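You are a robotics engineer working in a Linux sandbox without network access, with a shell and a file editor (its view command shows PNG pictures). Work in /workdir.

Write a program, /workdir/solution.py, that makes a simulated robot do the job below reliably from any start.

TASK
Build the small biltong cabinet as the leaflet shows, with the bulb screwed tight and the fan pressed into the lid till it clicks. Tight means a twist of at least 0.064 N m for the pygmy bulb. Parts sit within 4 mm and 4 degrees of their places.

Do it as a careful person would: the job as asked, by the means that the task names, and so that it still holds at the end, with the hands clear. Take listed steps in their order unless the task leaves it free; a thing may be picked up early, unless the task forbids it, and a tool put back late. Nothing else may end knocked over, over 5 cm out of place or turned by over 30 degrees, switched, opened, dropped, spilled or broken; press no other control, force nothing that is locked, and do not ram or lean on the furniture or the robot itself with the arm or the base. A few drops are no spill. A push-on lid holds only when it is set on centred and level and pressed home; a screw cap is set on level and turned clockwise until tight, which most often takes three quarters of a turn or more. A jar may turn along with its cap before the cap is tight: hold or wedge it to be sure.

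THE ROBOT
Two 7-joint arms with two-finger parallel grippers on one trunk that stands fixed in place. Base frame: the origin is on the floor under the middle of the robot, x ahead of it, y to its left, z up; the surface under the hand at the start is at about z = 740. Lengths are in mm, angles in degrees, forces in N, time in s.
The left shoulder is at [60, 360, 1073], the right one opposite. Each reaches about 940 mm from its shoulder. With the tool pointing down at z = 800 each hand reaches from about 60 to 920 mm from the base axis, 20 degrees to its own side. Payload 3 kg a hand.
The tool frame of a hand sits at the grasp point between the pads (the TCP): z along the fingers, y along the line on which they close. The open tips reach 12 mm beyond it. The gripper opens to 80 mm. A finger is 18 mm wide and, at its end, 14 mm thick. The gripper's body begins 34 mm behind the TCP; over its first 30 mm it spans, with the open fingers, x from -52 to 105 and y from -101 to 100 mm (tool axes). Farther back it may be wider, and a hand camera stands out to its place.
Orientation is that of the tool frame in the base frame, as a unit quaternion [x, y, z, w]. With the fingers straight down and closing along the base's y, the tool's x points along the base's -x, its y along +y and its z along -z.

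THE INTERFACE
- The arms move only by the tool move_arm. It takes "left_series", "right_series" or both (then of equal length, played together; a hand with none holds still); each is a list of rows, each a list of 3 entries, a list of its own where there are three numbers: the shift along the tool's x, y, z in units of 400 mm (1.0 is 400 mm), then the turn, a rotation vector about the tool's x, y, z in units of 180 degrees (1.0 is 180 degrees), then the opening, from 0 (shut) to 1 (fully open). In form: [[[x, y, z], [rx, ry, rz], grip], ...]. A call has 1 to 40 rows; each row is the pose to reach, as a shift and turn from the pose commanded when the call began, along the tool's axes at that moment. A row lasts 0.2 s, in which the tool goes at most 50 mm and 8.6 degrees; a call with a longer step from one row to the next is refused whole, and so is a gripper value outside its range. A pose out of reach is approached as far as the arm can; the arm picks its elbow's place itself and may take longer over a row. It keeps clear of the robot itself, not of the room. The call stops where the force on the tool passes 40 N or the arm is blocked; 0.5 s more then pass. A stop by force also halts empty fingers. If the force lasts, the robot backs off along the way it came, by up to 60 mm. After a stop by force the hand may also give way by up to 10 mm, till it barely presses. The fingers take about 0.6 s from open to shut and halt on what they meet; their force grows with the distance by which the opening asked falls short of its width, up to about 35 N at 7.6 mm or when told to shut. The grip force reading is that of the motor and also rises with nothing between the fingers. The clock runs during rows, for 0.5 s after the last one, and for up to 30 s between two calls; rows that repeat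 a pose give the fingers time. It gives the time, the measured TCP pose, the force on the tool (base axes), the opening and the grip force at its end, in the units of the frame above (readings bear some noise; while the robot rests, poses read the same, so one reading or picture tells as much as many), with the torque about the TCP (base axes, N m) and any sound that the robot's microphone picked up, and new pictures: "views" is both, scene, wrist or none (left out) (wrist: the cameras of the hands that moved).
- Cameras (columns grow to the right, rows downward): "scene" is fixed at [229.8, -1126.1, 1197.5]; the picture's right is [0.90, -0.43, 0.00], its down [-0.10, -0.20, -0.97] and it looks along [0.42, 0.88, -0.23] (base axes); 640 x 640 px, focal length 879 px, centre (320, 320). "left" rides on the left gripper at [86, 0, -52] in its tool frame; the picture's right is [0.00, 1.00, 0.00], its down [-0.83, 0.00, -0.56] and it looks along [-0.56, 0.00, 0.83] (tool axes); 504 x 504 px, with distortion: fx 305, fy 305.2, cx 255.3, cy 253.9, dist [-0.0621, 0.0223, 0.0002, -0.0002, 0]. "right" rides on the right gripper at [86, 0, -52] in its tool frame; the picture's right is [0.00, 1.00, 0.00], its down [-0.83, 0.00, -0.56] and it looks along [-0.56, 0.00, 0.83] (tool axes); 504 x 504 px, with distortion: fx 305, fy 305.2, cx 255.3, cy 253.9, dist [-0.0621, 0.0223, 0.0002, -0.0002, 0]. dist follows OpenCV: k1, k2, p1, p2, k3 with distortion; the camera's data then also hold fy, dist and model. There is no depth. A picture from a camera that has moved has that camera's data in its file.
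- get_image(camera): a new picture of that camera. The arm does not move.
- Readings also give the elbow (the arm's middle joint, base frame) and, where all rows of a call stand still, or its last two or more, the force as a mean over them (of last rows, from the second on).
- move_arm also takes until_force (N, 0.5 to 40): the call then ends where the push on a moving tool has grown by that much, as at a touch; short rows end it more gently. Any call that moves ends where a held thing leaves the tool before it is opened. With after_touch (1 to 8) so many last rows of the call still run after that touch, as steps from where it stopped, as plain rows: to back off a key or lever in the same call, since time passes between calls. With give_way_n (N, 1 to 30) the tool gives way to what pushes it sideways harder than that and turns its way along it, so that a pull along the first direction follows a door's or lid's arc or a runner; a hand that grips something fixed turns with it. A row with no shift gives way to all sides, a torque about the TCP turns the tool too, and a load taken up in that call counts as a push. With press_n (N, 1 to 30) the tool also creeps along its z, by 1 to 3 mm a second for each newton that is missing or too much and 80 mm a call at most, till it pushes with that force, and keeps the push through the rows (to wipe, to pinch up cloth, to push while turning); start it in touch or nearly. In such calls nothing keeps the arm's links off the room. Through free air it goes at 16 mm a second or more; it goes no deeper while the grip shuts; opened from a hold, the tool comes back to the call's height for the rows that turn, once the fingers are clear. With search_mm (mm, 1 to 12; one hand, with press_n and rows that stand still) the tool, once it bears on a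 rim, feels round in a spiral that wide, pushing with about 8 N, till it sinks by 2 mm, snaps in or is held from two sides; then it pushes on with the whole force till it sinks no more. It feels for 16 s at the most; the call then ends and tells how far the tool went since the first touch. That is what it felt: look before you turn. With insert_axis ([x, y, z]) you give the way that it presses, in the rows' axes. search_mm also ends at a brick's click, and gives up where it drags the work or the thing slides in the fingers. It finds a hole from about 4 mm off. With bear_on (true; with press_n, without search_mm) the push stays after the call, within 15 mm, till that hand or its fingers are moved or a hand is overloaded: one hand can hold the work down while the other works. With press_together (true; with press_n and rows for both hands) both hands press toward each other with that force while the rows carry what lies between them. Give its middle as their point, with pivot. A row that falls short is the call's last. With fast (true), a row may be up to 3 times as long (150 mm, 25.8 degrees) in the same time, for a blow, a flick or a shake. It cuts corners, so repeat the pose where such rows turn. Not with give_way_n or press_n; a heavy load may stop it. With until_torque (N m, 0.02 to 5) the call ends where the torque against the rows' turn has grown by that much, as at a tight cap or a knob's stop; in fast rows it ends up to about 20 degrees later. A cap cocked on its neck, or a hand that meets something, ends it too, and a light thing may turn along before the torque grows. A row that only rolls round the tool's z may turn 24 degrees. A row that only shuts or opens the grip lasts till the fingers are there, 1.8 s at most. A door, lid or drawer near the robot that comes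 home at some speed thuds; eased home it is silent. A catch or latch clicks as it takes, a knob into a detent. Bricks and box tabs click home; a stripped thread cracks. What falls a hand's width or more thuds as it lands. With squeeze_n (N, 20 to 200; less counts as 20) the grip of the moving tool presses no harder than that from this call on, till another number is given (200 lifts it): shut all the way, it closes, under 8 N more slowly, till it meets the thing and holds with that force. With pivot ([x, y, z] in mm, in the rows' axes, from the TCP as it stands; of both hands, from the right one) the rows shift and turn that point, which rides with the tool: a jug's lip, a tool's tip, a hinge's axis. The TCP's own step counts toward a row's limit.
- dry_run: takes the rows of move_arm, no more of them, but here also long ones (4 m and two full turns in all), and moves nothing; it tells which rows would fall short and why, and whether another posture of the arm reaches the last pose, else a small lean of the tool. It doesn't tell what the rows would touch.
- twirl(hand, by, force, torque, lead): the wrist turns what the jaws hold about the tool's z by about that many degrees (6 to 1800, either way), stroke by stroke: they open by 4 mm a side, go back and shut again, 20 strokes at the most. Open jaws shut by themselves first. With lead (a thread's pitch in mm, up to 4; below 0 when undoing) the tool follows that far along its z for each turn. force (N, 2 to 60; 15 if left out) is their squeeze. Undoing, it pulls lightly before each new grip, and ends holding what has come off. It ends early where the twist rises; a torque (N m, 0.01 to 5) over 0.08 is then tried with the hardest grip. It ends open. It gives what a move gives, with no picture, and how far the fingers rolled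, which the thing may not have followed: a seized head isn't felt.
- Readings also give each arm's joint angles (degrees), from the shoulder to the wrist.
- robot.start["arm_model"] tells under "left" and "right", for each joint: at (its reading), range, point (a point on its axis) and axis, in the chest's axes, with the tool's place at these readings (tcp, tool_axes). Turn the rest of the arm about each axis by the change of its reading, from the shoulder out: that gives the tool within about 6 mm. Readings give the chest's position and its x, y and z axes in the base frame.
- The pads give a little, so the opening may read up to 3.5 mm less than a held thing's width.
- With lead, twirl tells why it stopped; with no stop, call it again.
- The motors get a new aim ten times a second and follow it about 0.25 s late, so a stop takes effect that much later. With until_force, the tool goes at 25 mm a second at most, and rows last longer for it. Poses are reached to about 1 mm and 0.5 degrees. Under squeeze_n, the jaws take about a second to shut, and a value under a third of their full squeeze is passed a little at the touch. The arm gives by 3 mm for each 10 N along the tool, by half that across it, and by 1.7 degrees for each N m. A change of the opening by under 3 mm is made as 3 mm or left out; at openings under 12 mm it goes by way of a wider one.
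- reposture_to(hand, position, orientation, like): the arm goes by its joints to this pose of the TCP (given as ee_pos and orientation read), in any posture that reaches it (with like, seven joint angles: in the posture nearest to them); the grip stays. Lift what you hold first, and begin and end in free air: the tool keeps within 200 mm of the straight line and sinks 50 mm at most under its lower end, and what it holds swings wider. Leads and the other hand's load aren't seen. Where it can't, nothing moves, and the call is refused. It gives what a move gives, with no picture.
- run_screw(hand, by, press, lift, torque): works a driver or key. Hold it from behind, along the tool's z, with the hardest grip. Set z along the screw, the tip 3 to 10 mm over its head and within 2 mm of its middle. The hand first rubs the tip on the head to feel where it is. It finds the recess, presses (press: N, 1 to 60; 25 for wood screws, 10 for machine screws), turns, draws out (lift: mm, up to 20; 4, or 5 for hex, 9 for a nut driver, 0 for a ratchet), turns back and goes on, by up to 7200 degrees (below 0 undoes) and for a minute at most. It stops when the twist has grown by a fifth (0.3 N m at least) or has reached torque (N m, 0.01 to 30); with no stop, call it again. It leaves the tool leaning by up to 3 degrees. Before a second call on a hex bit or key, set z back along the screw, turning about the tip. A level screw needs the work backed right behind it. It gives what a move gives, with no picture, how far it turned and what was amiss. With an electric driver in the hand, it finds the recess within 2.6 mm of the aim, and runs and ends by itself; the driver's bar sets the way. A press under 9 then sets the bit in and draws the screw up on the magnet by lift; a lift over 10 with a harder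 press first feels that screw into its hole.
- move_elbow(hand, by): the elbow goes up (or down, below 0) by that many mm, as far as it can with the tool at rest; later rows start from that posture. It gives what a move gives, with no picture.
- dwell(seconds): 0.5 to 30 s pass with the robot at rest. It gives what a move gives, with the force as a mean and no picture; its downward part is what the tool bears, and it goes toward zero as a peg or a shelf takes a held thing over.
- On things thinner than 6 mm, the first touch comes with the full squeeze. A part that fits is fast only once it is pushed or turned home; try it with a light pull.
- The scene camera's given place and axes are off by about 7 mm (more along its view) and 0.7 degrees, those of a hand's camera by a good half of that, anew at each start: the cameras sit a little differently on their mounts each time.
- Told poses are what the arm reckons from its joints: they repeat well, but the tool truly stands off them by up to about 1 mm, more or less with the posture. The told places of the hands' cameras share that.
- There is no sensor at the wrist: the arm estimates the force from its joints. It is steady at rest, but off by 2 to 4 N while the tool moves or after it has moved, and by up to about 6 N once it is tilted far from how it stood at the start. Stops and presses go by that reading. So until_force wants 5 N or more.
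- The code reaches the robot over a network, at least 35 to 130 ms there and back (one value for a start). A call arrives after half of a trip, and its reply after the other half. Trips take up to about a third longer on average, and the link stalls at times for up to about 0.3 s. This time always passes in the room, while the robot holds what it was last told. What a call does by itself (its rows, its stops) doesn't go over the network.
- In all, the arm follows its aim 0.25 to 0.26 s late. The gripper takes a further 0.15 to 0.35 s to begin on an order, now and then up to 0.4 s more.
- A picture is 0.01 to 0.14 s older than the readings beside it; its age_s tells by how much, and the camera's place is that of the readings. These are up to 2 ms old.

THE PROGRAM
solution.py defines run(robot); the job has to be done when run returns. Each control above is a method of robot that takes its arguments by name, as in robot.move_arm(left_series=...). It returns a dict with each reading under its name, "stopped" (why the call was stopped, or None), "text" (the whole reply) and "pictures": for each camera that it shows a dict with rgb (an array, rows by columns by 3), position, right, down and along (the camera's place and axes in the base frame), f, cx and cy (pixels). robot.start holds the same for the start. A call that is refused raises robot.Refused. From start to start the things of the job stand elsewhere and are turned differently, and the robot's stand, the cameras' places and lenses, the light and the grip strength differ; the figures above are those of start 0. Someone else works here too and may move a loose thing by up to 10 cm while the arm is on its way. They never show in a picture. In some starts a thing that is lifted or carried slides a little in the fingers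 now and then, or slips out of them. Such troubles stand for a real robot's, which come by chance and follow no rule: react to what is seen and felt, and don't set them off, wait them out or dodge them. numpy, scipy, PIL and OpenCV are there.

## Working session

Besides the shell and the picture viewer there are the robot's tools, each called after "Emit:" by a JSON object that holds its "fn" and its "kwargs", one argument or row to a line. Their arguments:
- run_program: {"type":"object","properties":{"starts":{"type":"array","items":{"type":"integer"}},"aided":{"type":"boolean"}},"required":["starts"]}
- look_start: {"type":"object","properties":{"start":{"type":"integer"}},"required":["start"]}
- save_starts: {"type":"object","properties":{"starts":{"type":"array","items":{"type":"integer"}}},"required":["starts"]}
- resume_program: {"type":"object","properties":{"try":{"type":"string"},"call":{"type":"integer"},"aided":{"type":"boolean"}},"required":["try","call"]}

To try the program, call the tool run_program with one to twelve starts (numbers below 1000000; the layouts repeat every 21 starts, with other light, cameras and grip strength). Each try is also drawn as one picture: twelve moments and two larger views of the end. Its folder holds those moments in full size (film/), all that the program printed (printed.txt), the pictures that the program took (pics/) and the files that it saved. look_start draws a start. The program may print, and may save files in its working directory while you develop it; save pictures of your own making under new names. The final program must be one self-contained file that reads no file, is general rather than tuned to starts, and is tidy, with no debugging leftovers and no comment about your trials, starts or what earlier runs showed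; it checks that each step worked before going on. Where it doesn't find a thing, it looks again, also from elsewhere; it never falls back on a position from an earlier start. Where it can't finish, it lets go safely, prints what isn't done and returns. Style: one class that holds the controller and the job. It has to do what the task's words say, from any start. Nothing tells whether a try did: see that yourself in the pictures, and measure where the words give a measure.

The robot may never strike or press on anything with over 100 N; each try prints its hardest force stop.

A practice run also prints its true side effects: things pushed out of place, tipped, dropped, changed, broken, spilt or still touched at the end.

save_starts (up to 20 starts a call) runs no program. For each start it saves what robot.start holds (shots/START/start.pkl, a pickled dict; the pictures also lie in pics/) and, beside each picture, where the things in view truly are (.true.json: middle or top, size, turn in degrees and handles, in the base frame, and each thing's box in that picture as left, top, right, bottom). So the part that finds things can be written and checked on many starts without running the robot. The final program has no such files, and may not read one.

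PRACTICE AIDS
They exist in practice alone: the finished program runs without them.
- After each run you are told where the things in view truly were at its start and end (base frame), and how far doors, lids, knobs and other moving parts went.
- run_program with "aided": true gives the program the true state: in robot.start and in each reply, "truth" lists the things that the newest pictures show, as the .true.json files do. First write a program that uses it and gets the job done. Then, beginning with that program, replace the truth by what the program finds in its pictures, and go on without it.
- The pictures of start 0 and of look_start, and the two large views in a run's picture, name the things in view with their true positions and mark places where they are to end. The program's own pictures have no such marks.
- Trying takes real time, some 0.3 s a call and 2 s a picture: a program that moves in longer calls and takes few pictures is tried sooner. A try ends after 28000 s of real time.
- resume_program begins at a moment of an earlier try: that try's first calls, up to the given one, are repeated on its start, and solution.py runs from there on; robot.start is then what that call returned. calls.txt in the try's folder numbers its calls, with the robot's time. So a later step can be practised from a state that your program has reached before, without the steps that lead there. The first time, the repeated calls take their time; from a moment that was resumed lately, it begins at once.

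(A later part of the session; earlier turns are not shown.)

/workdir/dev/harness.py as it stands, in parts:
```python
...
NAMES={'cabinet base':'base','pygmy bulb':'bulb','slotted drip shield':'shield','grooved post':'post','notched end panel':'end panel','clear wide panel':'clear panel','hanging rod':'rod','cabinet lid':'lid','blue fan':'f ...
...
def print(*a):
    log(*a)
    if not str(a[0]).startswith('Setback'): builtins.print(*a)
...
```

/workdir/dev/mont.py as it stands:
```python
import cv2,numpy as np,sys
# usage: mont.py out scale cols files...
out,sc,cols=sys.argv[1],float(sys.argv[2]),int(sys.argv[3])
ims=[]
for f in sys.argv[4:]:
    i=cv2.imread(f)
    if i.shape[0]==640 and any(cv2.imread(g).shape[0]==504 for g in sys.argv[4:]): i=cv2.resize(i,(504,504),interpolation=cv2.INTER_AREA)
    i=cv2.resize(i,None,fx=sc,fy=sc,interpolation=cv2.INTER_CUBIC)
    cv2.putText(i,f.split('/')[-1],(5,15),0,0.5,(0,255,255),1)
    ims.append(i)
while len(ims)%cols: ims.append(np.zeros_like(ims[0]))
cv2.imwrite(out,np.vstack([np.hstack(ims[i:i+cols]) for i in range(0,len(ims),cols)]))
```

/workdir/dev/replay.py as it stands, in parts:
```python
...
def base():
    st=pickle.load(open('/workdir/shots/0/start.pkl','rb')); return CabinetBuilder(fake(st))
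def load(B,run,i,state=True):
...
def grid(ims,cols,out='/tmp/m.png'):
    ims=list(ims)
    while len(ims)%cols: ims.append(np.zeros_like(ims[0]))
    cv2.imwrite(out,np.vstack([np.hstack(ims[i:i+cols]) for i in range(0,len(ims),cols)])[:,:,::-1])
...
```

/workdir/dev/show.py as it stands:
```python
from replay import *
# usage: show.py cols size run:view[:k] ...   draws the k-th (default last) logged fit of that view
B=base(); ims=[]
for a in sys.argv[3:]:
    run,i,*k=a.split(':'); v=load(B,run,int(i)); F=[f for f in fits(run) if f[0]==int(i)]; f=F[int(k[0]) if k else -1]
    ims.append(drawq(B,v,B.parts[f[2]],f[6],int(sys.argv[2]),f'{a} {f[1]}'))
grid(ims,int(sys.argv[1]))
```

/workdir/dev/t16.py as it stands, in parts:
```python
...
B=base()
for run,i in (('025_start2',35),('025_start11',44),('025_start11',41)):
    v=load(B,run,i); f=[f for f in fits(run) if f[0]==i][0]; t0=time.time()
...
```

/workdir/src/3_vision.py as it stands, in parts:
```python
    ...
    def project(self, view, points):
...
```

```bash
cd /workdir/runs; for d in 02[2-6]_start*; do grep -E -B1 " scan:" $d/log.txt | grep -E -A1 "fetch|see_loose|close_in" | head -4 | cut -c1-150 | sed "s/  */ /g; s/^/$d /"; done | head -50; grep -H -E "see_cabinet.* q0\.[0-2]" 02[2-6]*/log.txt | cut -c1-130 | sed 's/  */ /g' | awk -F: '!s[$1]++'
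```

```text
024_start10  v7 close_in base q0.00 at [811.2 193.9 740.3] d [1. 1.1 0.3] [ 0. 0. -0.4] err [72.2 48.9 0.8] tilt 0 dyaw -0.8
024_start10  v8 scan: base(742,144,740)
024_start3  v7 close_in base q0.15 at [783.3 174.1 737.7] d [-4.3 0.5 -2.3] [ 0. 0. -0.1] err [ -3.7 -10.9 -1.8] tilt 0 dyaw 0.0
024_start3  v8 scan:
024_start3 --
024_start3  v15 close_in base q0.18 at [790. 169.3 742.4] d [ 1.8 -3.7 2.4] [-0. -0. -0.8] err [ 3. -15.7 2.9] tilt 0 dyaw -0.7
024_start5  v7 close_in base q0.02 at [815.5 187.5 739.2] d [-1.7 0.3 -0.8] [-0. 0. 0.2] err [-5.5 0.5 -0.3] tilt 0 dyaw 0.0
024_start5  v8 scan:
024_start5 --
024_start5  v15 close_in base q0.01 at [816.2 187.4 739.6] d [-0.6 0.1 -0.4] [ 0. 0. -0.2] err [-4.8 0.4 0.1] tilt 0 dyaw -0.3
024_start6  v7 close_in base q0.14 at [787.6 182.2 739. ] d [-1.6 0.5 -1. ] [-0. 0. 0.2] err [-104.4 15.2 -0.5] tilt 0 dyaw 2.9
024_start6  v8 scan: base(888,168,740)
025_start5  v30 fetch shield q0.13 at [859.3 4.6 739.9] d [ 14.8 -14.4 -0.1] [0. 0. 0.] err [ 46.3 -31.4 0.4] tilt 0
025_start5  v30 scan: shield(814,37,740)
025_start6  v34 fetch fan q0.00 at [790.1 -22. 740. ] d [ 0.6 0.3 -0. ] [ 0. -0. -0.] err [122.1 66. -29. ] tilt 10
025_start6  v34 scan:
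025_start8  v44 fetch post q0.34 at [795.8 414.5 744.7] d [-6.7 0.6 -1.3] [-0. -0. 0.2] err [-6.2 -2.5 -0.8] tilt 0 dyaw 22.8
025_start8  v44 scan: post(803,416,746)
026_start18  v55 see_loose clear panel q0.31 at [809.9 555.8 748. ] d [-0.8 0.3 0. ] [ 0. -0. 0.4] err [-0.1 0.8 0. ] tilt 0 dyaw 0.1
026_start18  v55 scan:
026_start18 --
026_start18  v65 see_loose clear panel q0.20 at [875.9 517.4 748. ] d [ 0.5 -1.7 0. ] [-0. 0. -1.2] err [ 65.9 -37.6 0. ] tilt 0 dyaw 31.9
026_start19  v30 see_loose shield q0.07 at [881. 26.3 740. ] d [ 14.1 -13. 0. ] [ 0. 0. -0.] err [-72. 36.3 -1.5] tilt 119
026_start19  v30 scan:
026_start3  v28 see_loose shield q0.13 at [820.4 -4.2 740. ] d [-13.8 -9.4 0. ] [ 0. -0. 0.] err [-56.6 -26.2 0.5] tilt 0
026_start3  v28 scan: shield(869,21,740)
026_start3 --
026_start3  v29 see_loose shield q0.13 at [862. 33.5 740. ] d [-7.2 12.7 0. ] [-0. -0. -0.] err [-32. 3.5 0.5] tilt 0
026_start5  v60 see_loose clear panel q0.02 at [871.8 548.2 748. ] d [ 1.7 -6.1 0. ] [-0. 0. 0.1] err [333.8 389.2 -27. ] tilt 0 dyaw 0.2
026_start5  v60 scan:
026_start6  v8 see_loose base q0.13 at [799.4 176. 740. ] d [ 5.8 -4.9 0. ] [ 0. -0. 7.5] err [58.4 2. 0.5] tilt 0 dyaw -2.8
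026_start6  v8 scan: base(740,175,740)
026_start6 --
026_start6  v52 see_loose end panel q0.19 at [691.2 564.5 748. ] d [ 0.9 10.1 0. ] [-0. 0. 3.2] err [-58.8 9.5 -0. ] tilt 0 dyaw 3.3
025_start10/log.txt: v9 see_cabinet base q0.19 at [600.6 161.9 739.4] d [ 2.6 1.9 -0.6] [ 0. -0. 2.] err [ 2.6 1.9 -0.1] tilt
026_start17/log.txt: v17 see_cabinet base q0.03 at [597.1 166.3 732.4] d [0.6 6.7 0.4] [-0. -0. 1.] err [-67.9 -6.7 -7.1] tilgrep: 022_start1/log.txt: No such file or directory
grep: 022_start12/log.txt: No such file or directory
grep: 022_start7/log.txt: No such file or directory
grep: 022_start9/log.txt: No such file or directory
grep: 023_start0/log.txt: No such file or directory
grep: 023_start1/log.txt: No such file or directory
grep: 023_start12/log.txt: No such file or directory
grep: 023_start7/log.txt: No such file or directory
```

```bash
cd /workdir/runs; c(){ cut -c1-170 $1/log.txt | sed 's/  */ /g'; }; c 026_start3 | sed -n '3p;/install shield/,/jaws/p' | cut -c1-420 | head -14; grep -m1 "v5 scan" 026_start3/log.txt | grep -o "shield([^)]*)";  c 026_start18 | sed -n '/install clear/,/jaws/p' | head -16; cd ../dev; python3 show.py 3 420 026_start3:28:0 026_start3:29:0 026_start18:55:0
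```

```text
 v5 scan: fan(738,17,740) shield(834,5,740) clear panel(810,554,748) bulb(669,15,744) clear panel(870,554,748) base(785,183,740) post(737,352,746) post(737,416,746) rod
== [98] t=280 real=703 install shield
 grasp shield right [834.2 5.2 803. 13.5 -23.4 210. ] cost 14 over -17
 v28 see_loose shield q0.13 at [820.4 -4.2 740. ] d [-13.8 -9.4 0. ] [ 0. -0. 0.] err [-56.6 -26.2 0.5] tilt 0
 v28 scan: shield(869,21,740)
 grasp shield left [ 869.1 20.8 803. -13.3 -36.6 -200. ] cost 28 over -14
 v29 see_loose shield q0.13 at [862. 33.5 740. ] d [-7.2 12.7 0. ] [-0. -0. -0.] err [-32. 3.5 0.5] tilt 0
 v29 scan:
 v34 scan: shield(893,32,740)
 grasp shield left [ 893. 31.8 803. -14.4 -39.5 -200. ] cost 45 over 1
 v35 see_loose shield q0.76 at [894.4 30.5 740. ] d [ 1.3 -1.3 0. ] [ 0. -0. -0.] err [0.4 0.5 0.5] tilt 0
 v36 close_in shield q0.90 at [894.5 30. 741.3] d [ 0.2 -0.5 1.3] [-0. 0. -0.] err [ 0.5 -0. 1.8] tilt 0
 [136] t=363 jaws 0 -> 56.2 [894. 30.2 802.5]
shield(834,5,740)
== [271] t=600 real=1021 install clear panel
 grasp clear panel left [810.4 510.6 893.5 0. -0. 89.6] cost 25 over -34
 v55 see_loose clear panel q0.31 at [809.9 555.8 748. ] d [-0.8 0.3 0. ] [ 0. -0. 0.4] err [-0.1 0.8 0. ] tilt 0 dyaw 0.1
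 v55 scan:
 grasp clear panel left [870.4 510.3 893.5 -0. -7. 89.7] cost 40 over 0
 v56 see_loose clear panel q0.43 at [870.3 554.3 748. ] d [-0.4 -0.9 0. ] [-0. 0. 0.4] err [ 0.3 -0.7 -0. ] tilt 0 dyaw 0.0
 [281] t=620 jaws 0 -> 5.1 [868.1 509.2 893.2]
== [297] t=654 real=1070 install clear panel
 v64 scan: clear panel(875,519,748)
 grasp clear panel left [837.8 494.5 893.5 -0. -0. 33.1] cost 6 over -10
 v65 see_loose clear panel q0.20 at [875.9 517.4 748. ] d [ 0.5 -1.7 0. ] [-0. 0. -1.2] err [ 65.9 -37.6 0. ] tilt 0 dyaw 31.9
 v65 scan: clear panel(810,555,748)
 grasp clear panel left [809.7 509.7 893.5 -0. -0. 89.8] cost 8 over -35
 v66 see_loose clear panel q0.35 at [810.3 554.3 748. ] d [ 0.5 -0.4 0. ] [-0. -0. 0.1] err [ 0.3 -0.7 -0. ] tilt 0 dyaw -0.1
 [324] t=707 jaws 0 -> 4.0 [810.1 508.4 894.7]
```

View /tmp/m.png

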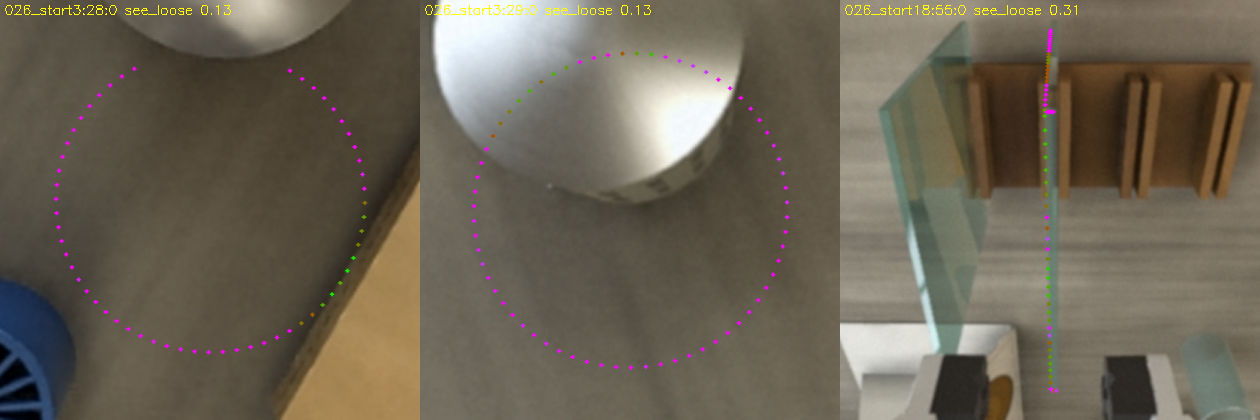

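```bash
cd /workdir/runs; ls 026_start{5,6,19}/drop*; python3 ../dev/mont.py /tmp/m.png 0.9 3 026_start5/v063.png 026_start5/v064.png 026_start6/v055.png 026_start6/drop*scene.png 026_start19/drop*scene.png
```

```text
026_start19/drop116_scene.png
026_start19/drop117_left.png
026_start5/drop306_scene.png
026_start5/drop307_left.png
026_start6/drop265_scene.png
026_start6/drop266_left.png
026_start6/drop30_scene.png
026_start6/drop31_left.png
```

View /tmp/m.png

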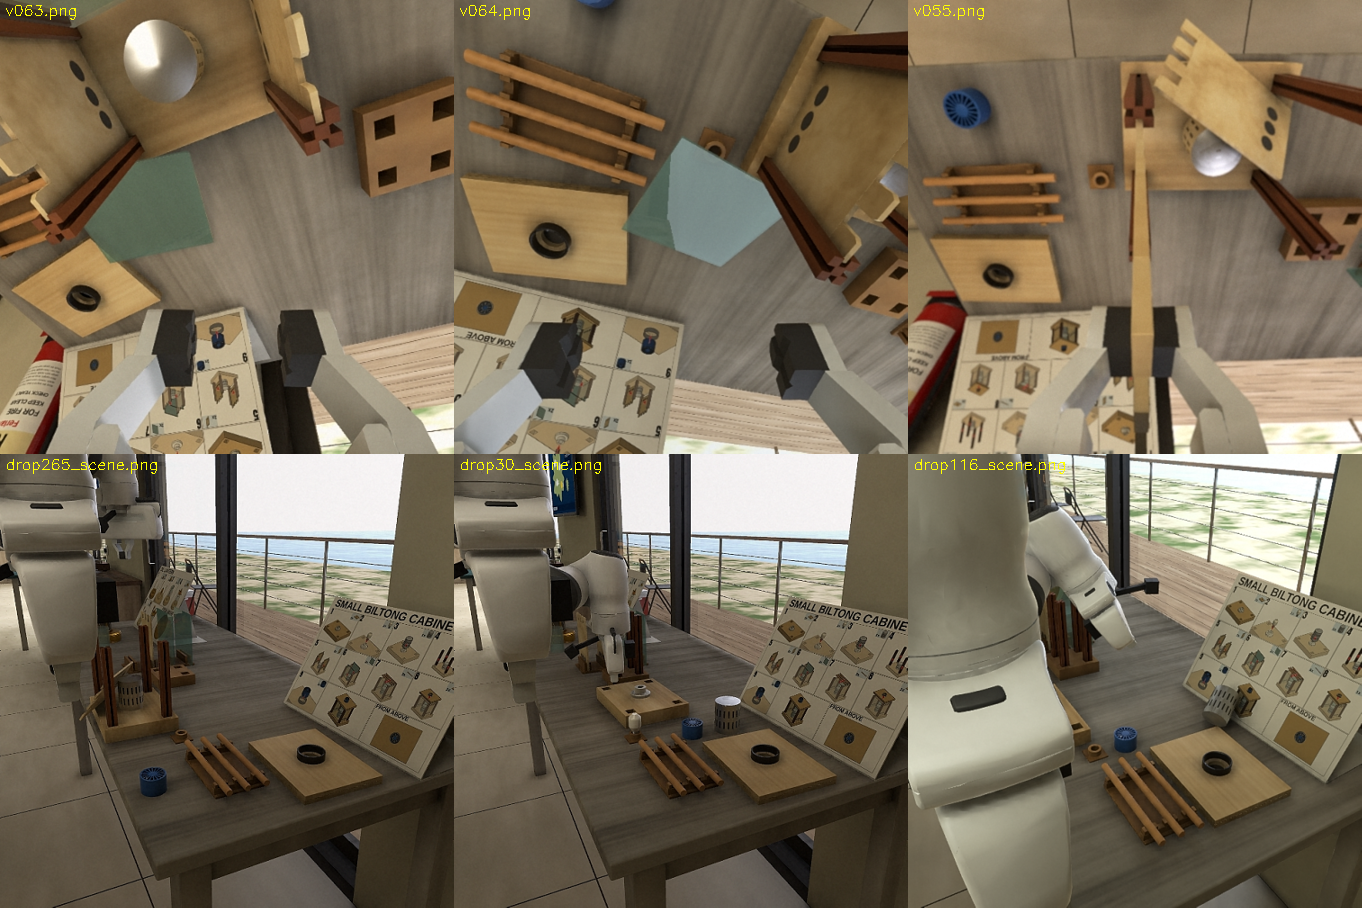

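```bash
cd /workdir/dev; cat > t17.py <<'E'
from replay import *
B=base()
BOX=[((715,330,740),(825,440,770)),((678,520,740),(882,590,746)),((682,520,740),(698,590,785)),((652,-3,740),(688,33,746)),((659,4,740),(681,26,758)),((642,-220,740),(748,-80,768))]
def wire(v,c,r):
    im=v.rgb.astype(np.uint8); u=B.project(v,np.array(c,float)); z=450/(2*r)
    im=cv2.warpAffine(im,np.array([[z,0,225-z*u[0]],[0,z,225-z*u[1]]]),(450,450),flags=cv2.INTER_CUBIC)
    for lo,hi in BOX:
        C=np.array([[(lo,hi)[a][0],(lo,hi)[b][1],(lo,hi)[d][2]] for a in(0,1) for b in(0,1) for d in(0,1)],float); U=(B.project(v,C)-u)*z+225
        for i in range(8):
            for j in range(i):
                if bin(i^j).count('1')==1: cv2.line(im,tuple(np.int32(U[i])),tuple(np.int32(U[j])),(0,255,0),1,cv2.LINE_AA)
    return im
r='026_start5'; V={i:load(B,r,i) for i in (61,62,63,64,65,66,67,68)}
def at(i):
    load(B,r,i); return V[i]
grid([wire(at(62),(770,385,760),110),wire(at(63),(770,385,760),110),wire(at(61),(780,555,760),130),wire(at(62),(780,555,760),130),wire(at(64),(690,-100,750),150),wire(at(65),(690,-100,750),150)],3)
E
python3 t17.py
```

```text
(no output)
```

View /tmp/m.png

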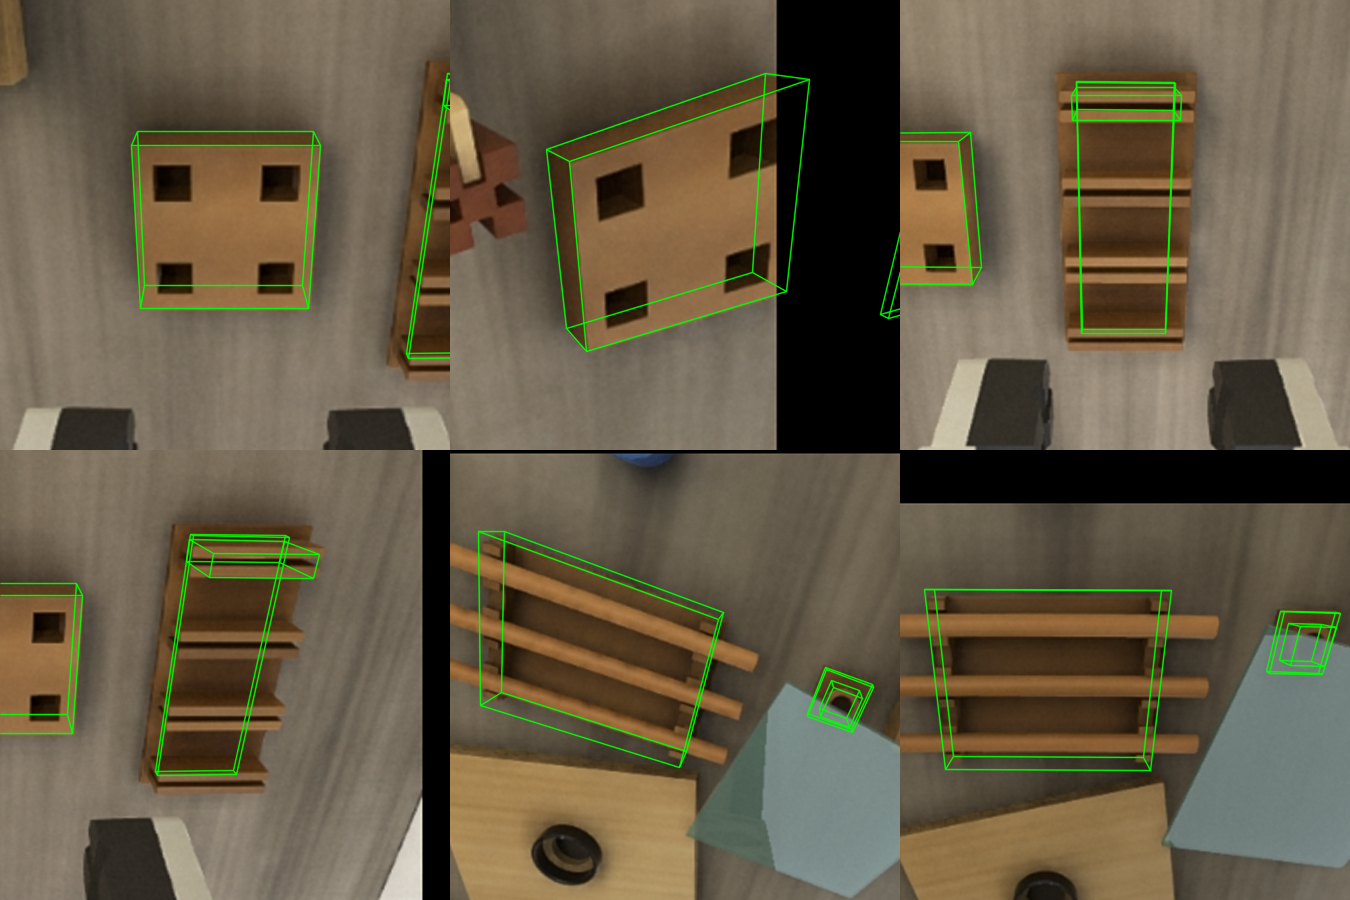

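```bash
cd /workdir/dev; cat > t18.py <<'E'
from replay import *
B=base()
def best(run,ids,c,n,r):
    V=[]
    for i in ids:
        v=load(B,run,i); u=B.project(v,np.array(c,float))
        if (u>30).all() and (u<[474,400]).all(): V.append((norm(v.camera[:3,3]-c),i,v,u))
    out=[]
    for d,i,v,u in sorted(V,key=lambda a:a[0])[:n]:
        z=330/(2*r*305/d); im=cv2.warpAffine(v.rgb.astype(np.uint8),np.array([[z,0,165-z*u[0]],[0,z,165-z*u[1]]]),(330,330),flags=cv2.INTER_CUBIC)
        cv2.putText(im,f'{run} {i} d{d:.0f}',(4,14),0,0.45,(255,255,0),1); out.append(im)
    while len(out)<n: out.append(np.zeros((330,330,3),np.uint8))
    return out
for run,n in(('026_start19','shield'),('025_start2','post'),('025_start6','fan')):
    for i in range(35,66):
        v=load(B,run,i); t=[t for t in v.truth if NAMES.get(t['name'])==n and t['tilt']>5]
        if t: print(run,i,t); break
grid(best('026_start19',range(30,44),(953,-10,775),4,90)+best('025_start2',range(58,71),(769,74,768),2,140)+best('025_start6',range(35,48),(668,-88,785),2,60),4)
E
python3 t18.py
```

```text
026_start19 35 [{'name': 'slotted drip shield', 'centre': [953.0, -10.0, 780.0], 'size': [56.0, 56.0, 77.0], 'yaw': -170.0, 'tilt': 119, 'foot_top_z': [733.0, 827.0]}]
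025_start2 46 [{'name': 'grooved post', 'centre': [769.0, 74.0, 768.0], 'size': [20.0, 20.0, 195.0], 'yaw': -89.0, 'tilt': 101, 'foot_top_z': [739.0, 796.0]}]
025_start6 35 [{'name': 'blue fan', 'centre': [668.0, -88.0, 785.0], 'size': [46.0, 46.0, 32.0], 'yaw': -104.0, 'tilt': 10, 'foot_top_z': [764.0, 805.0]}]
```

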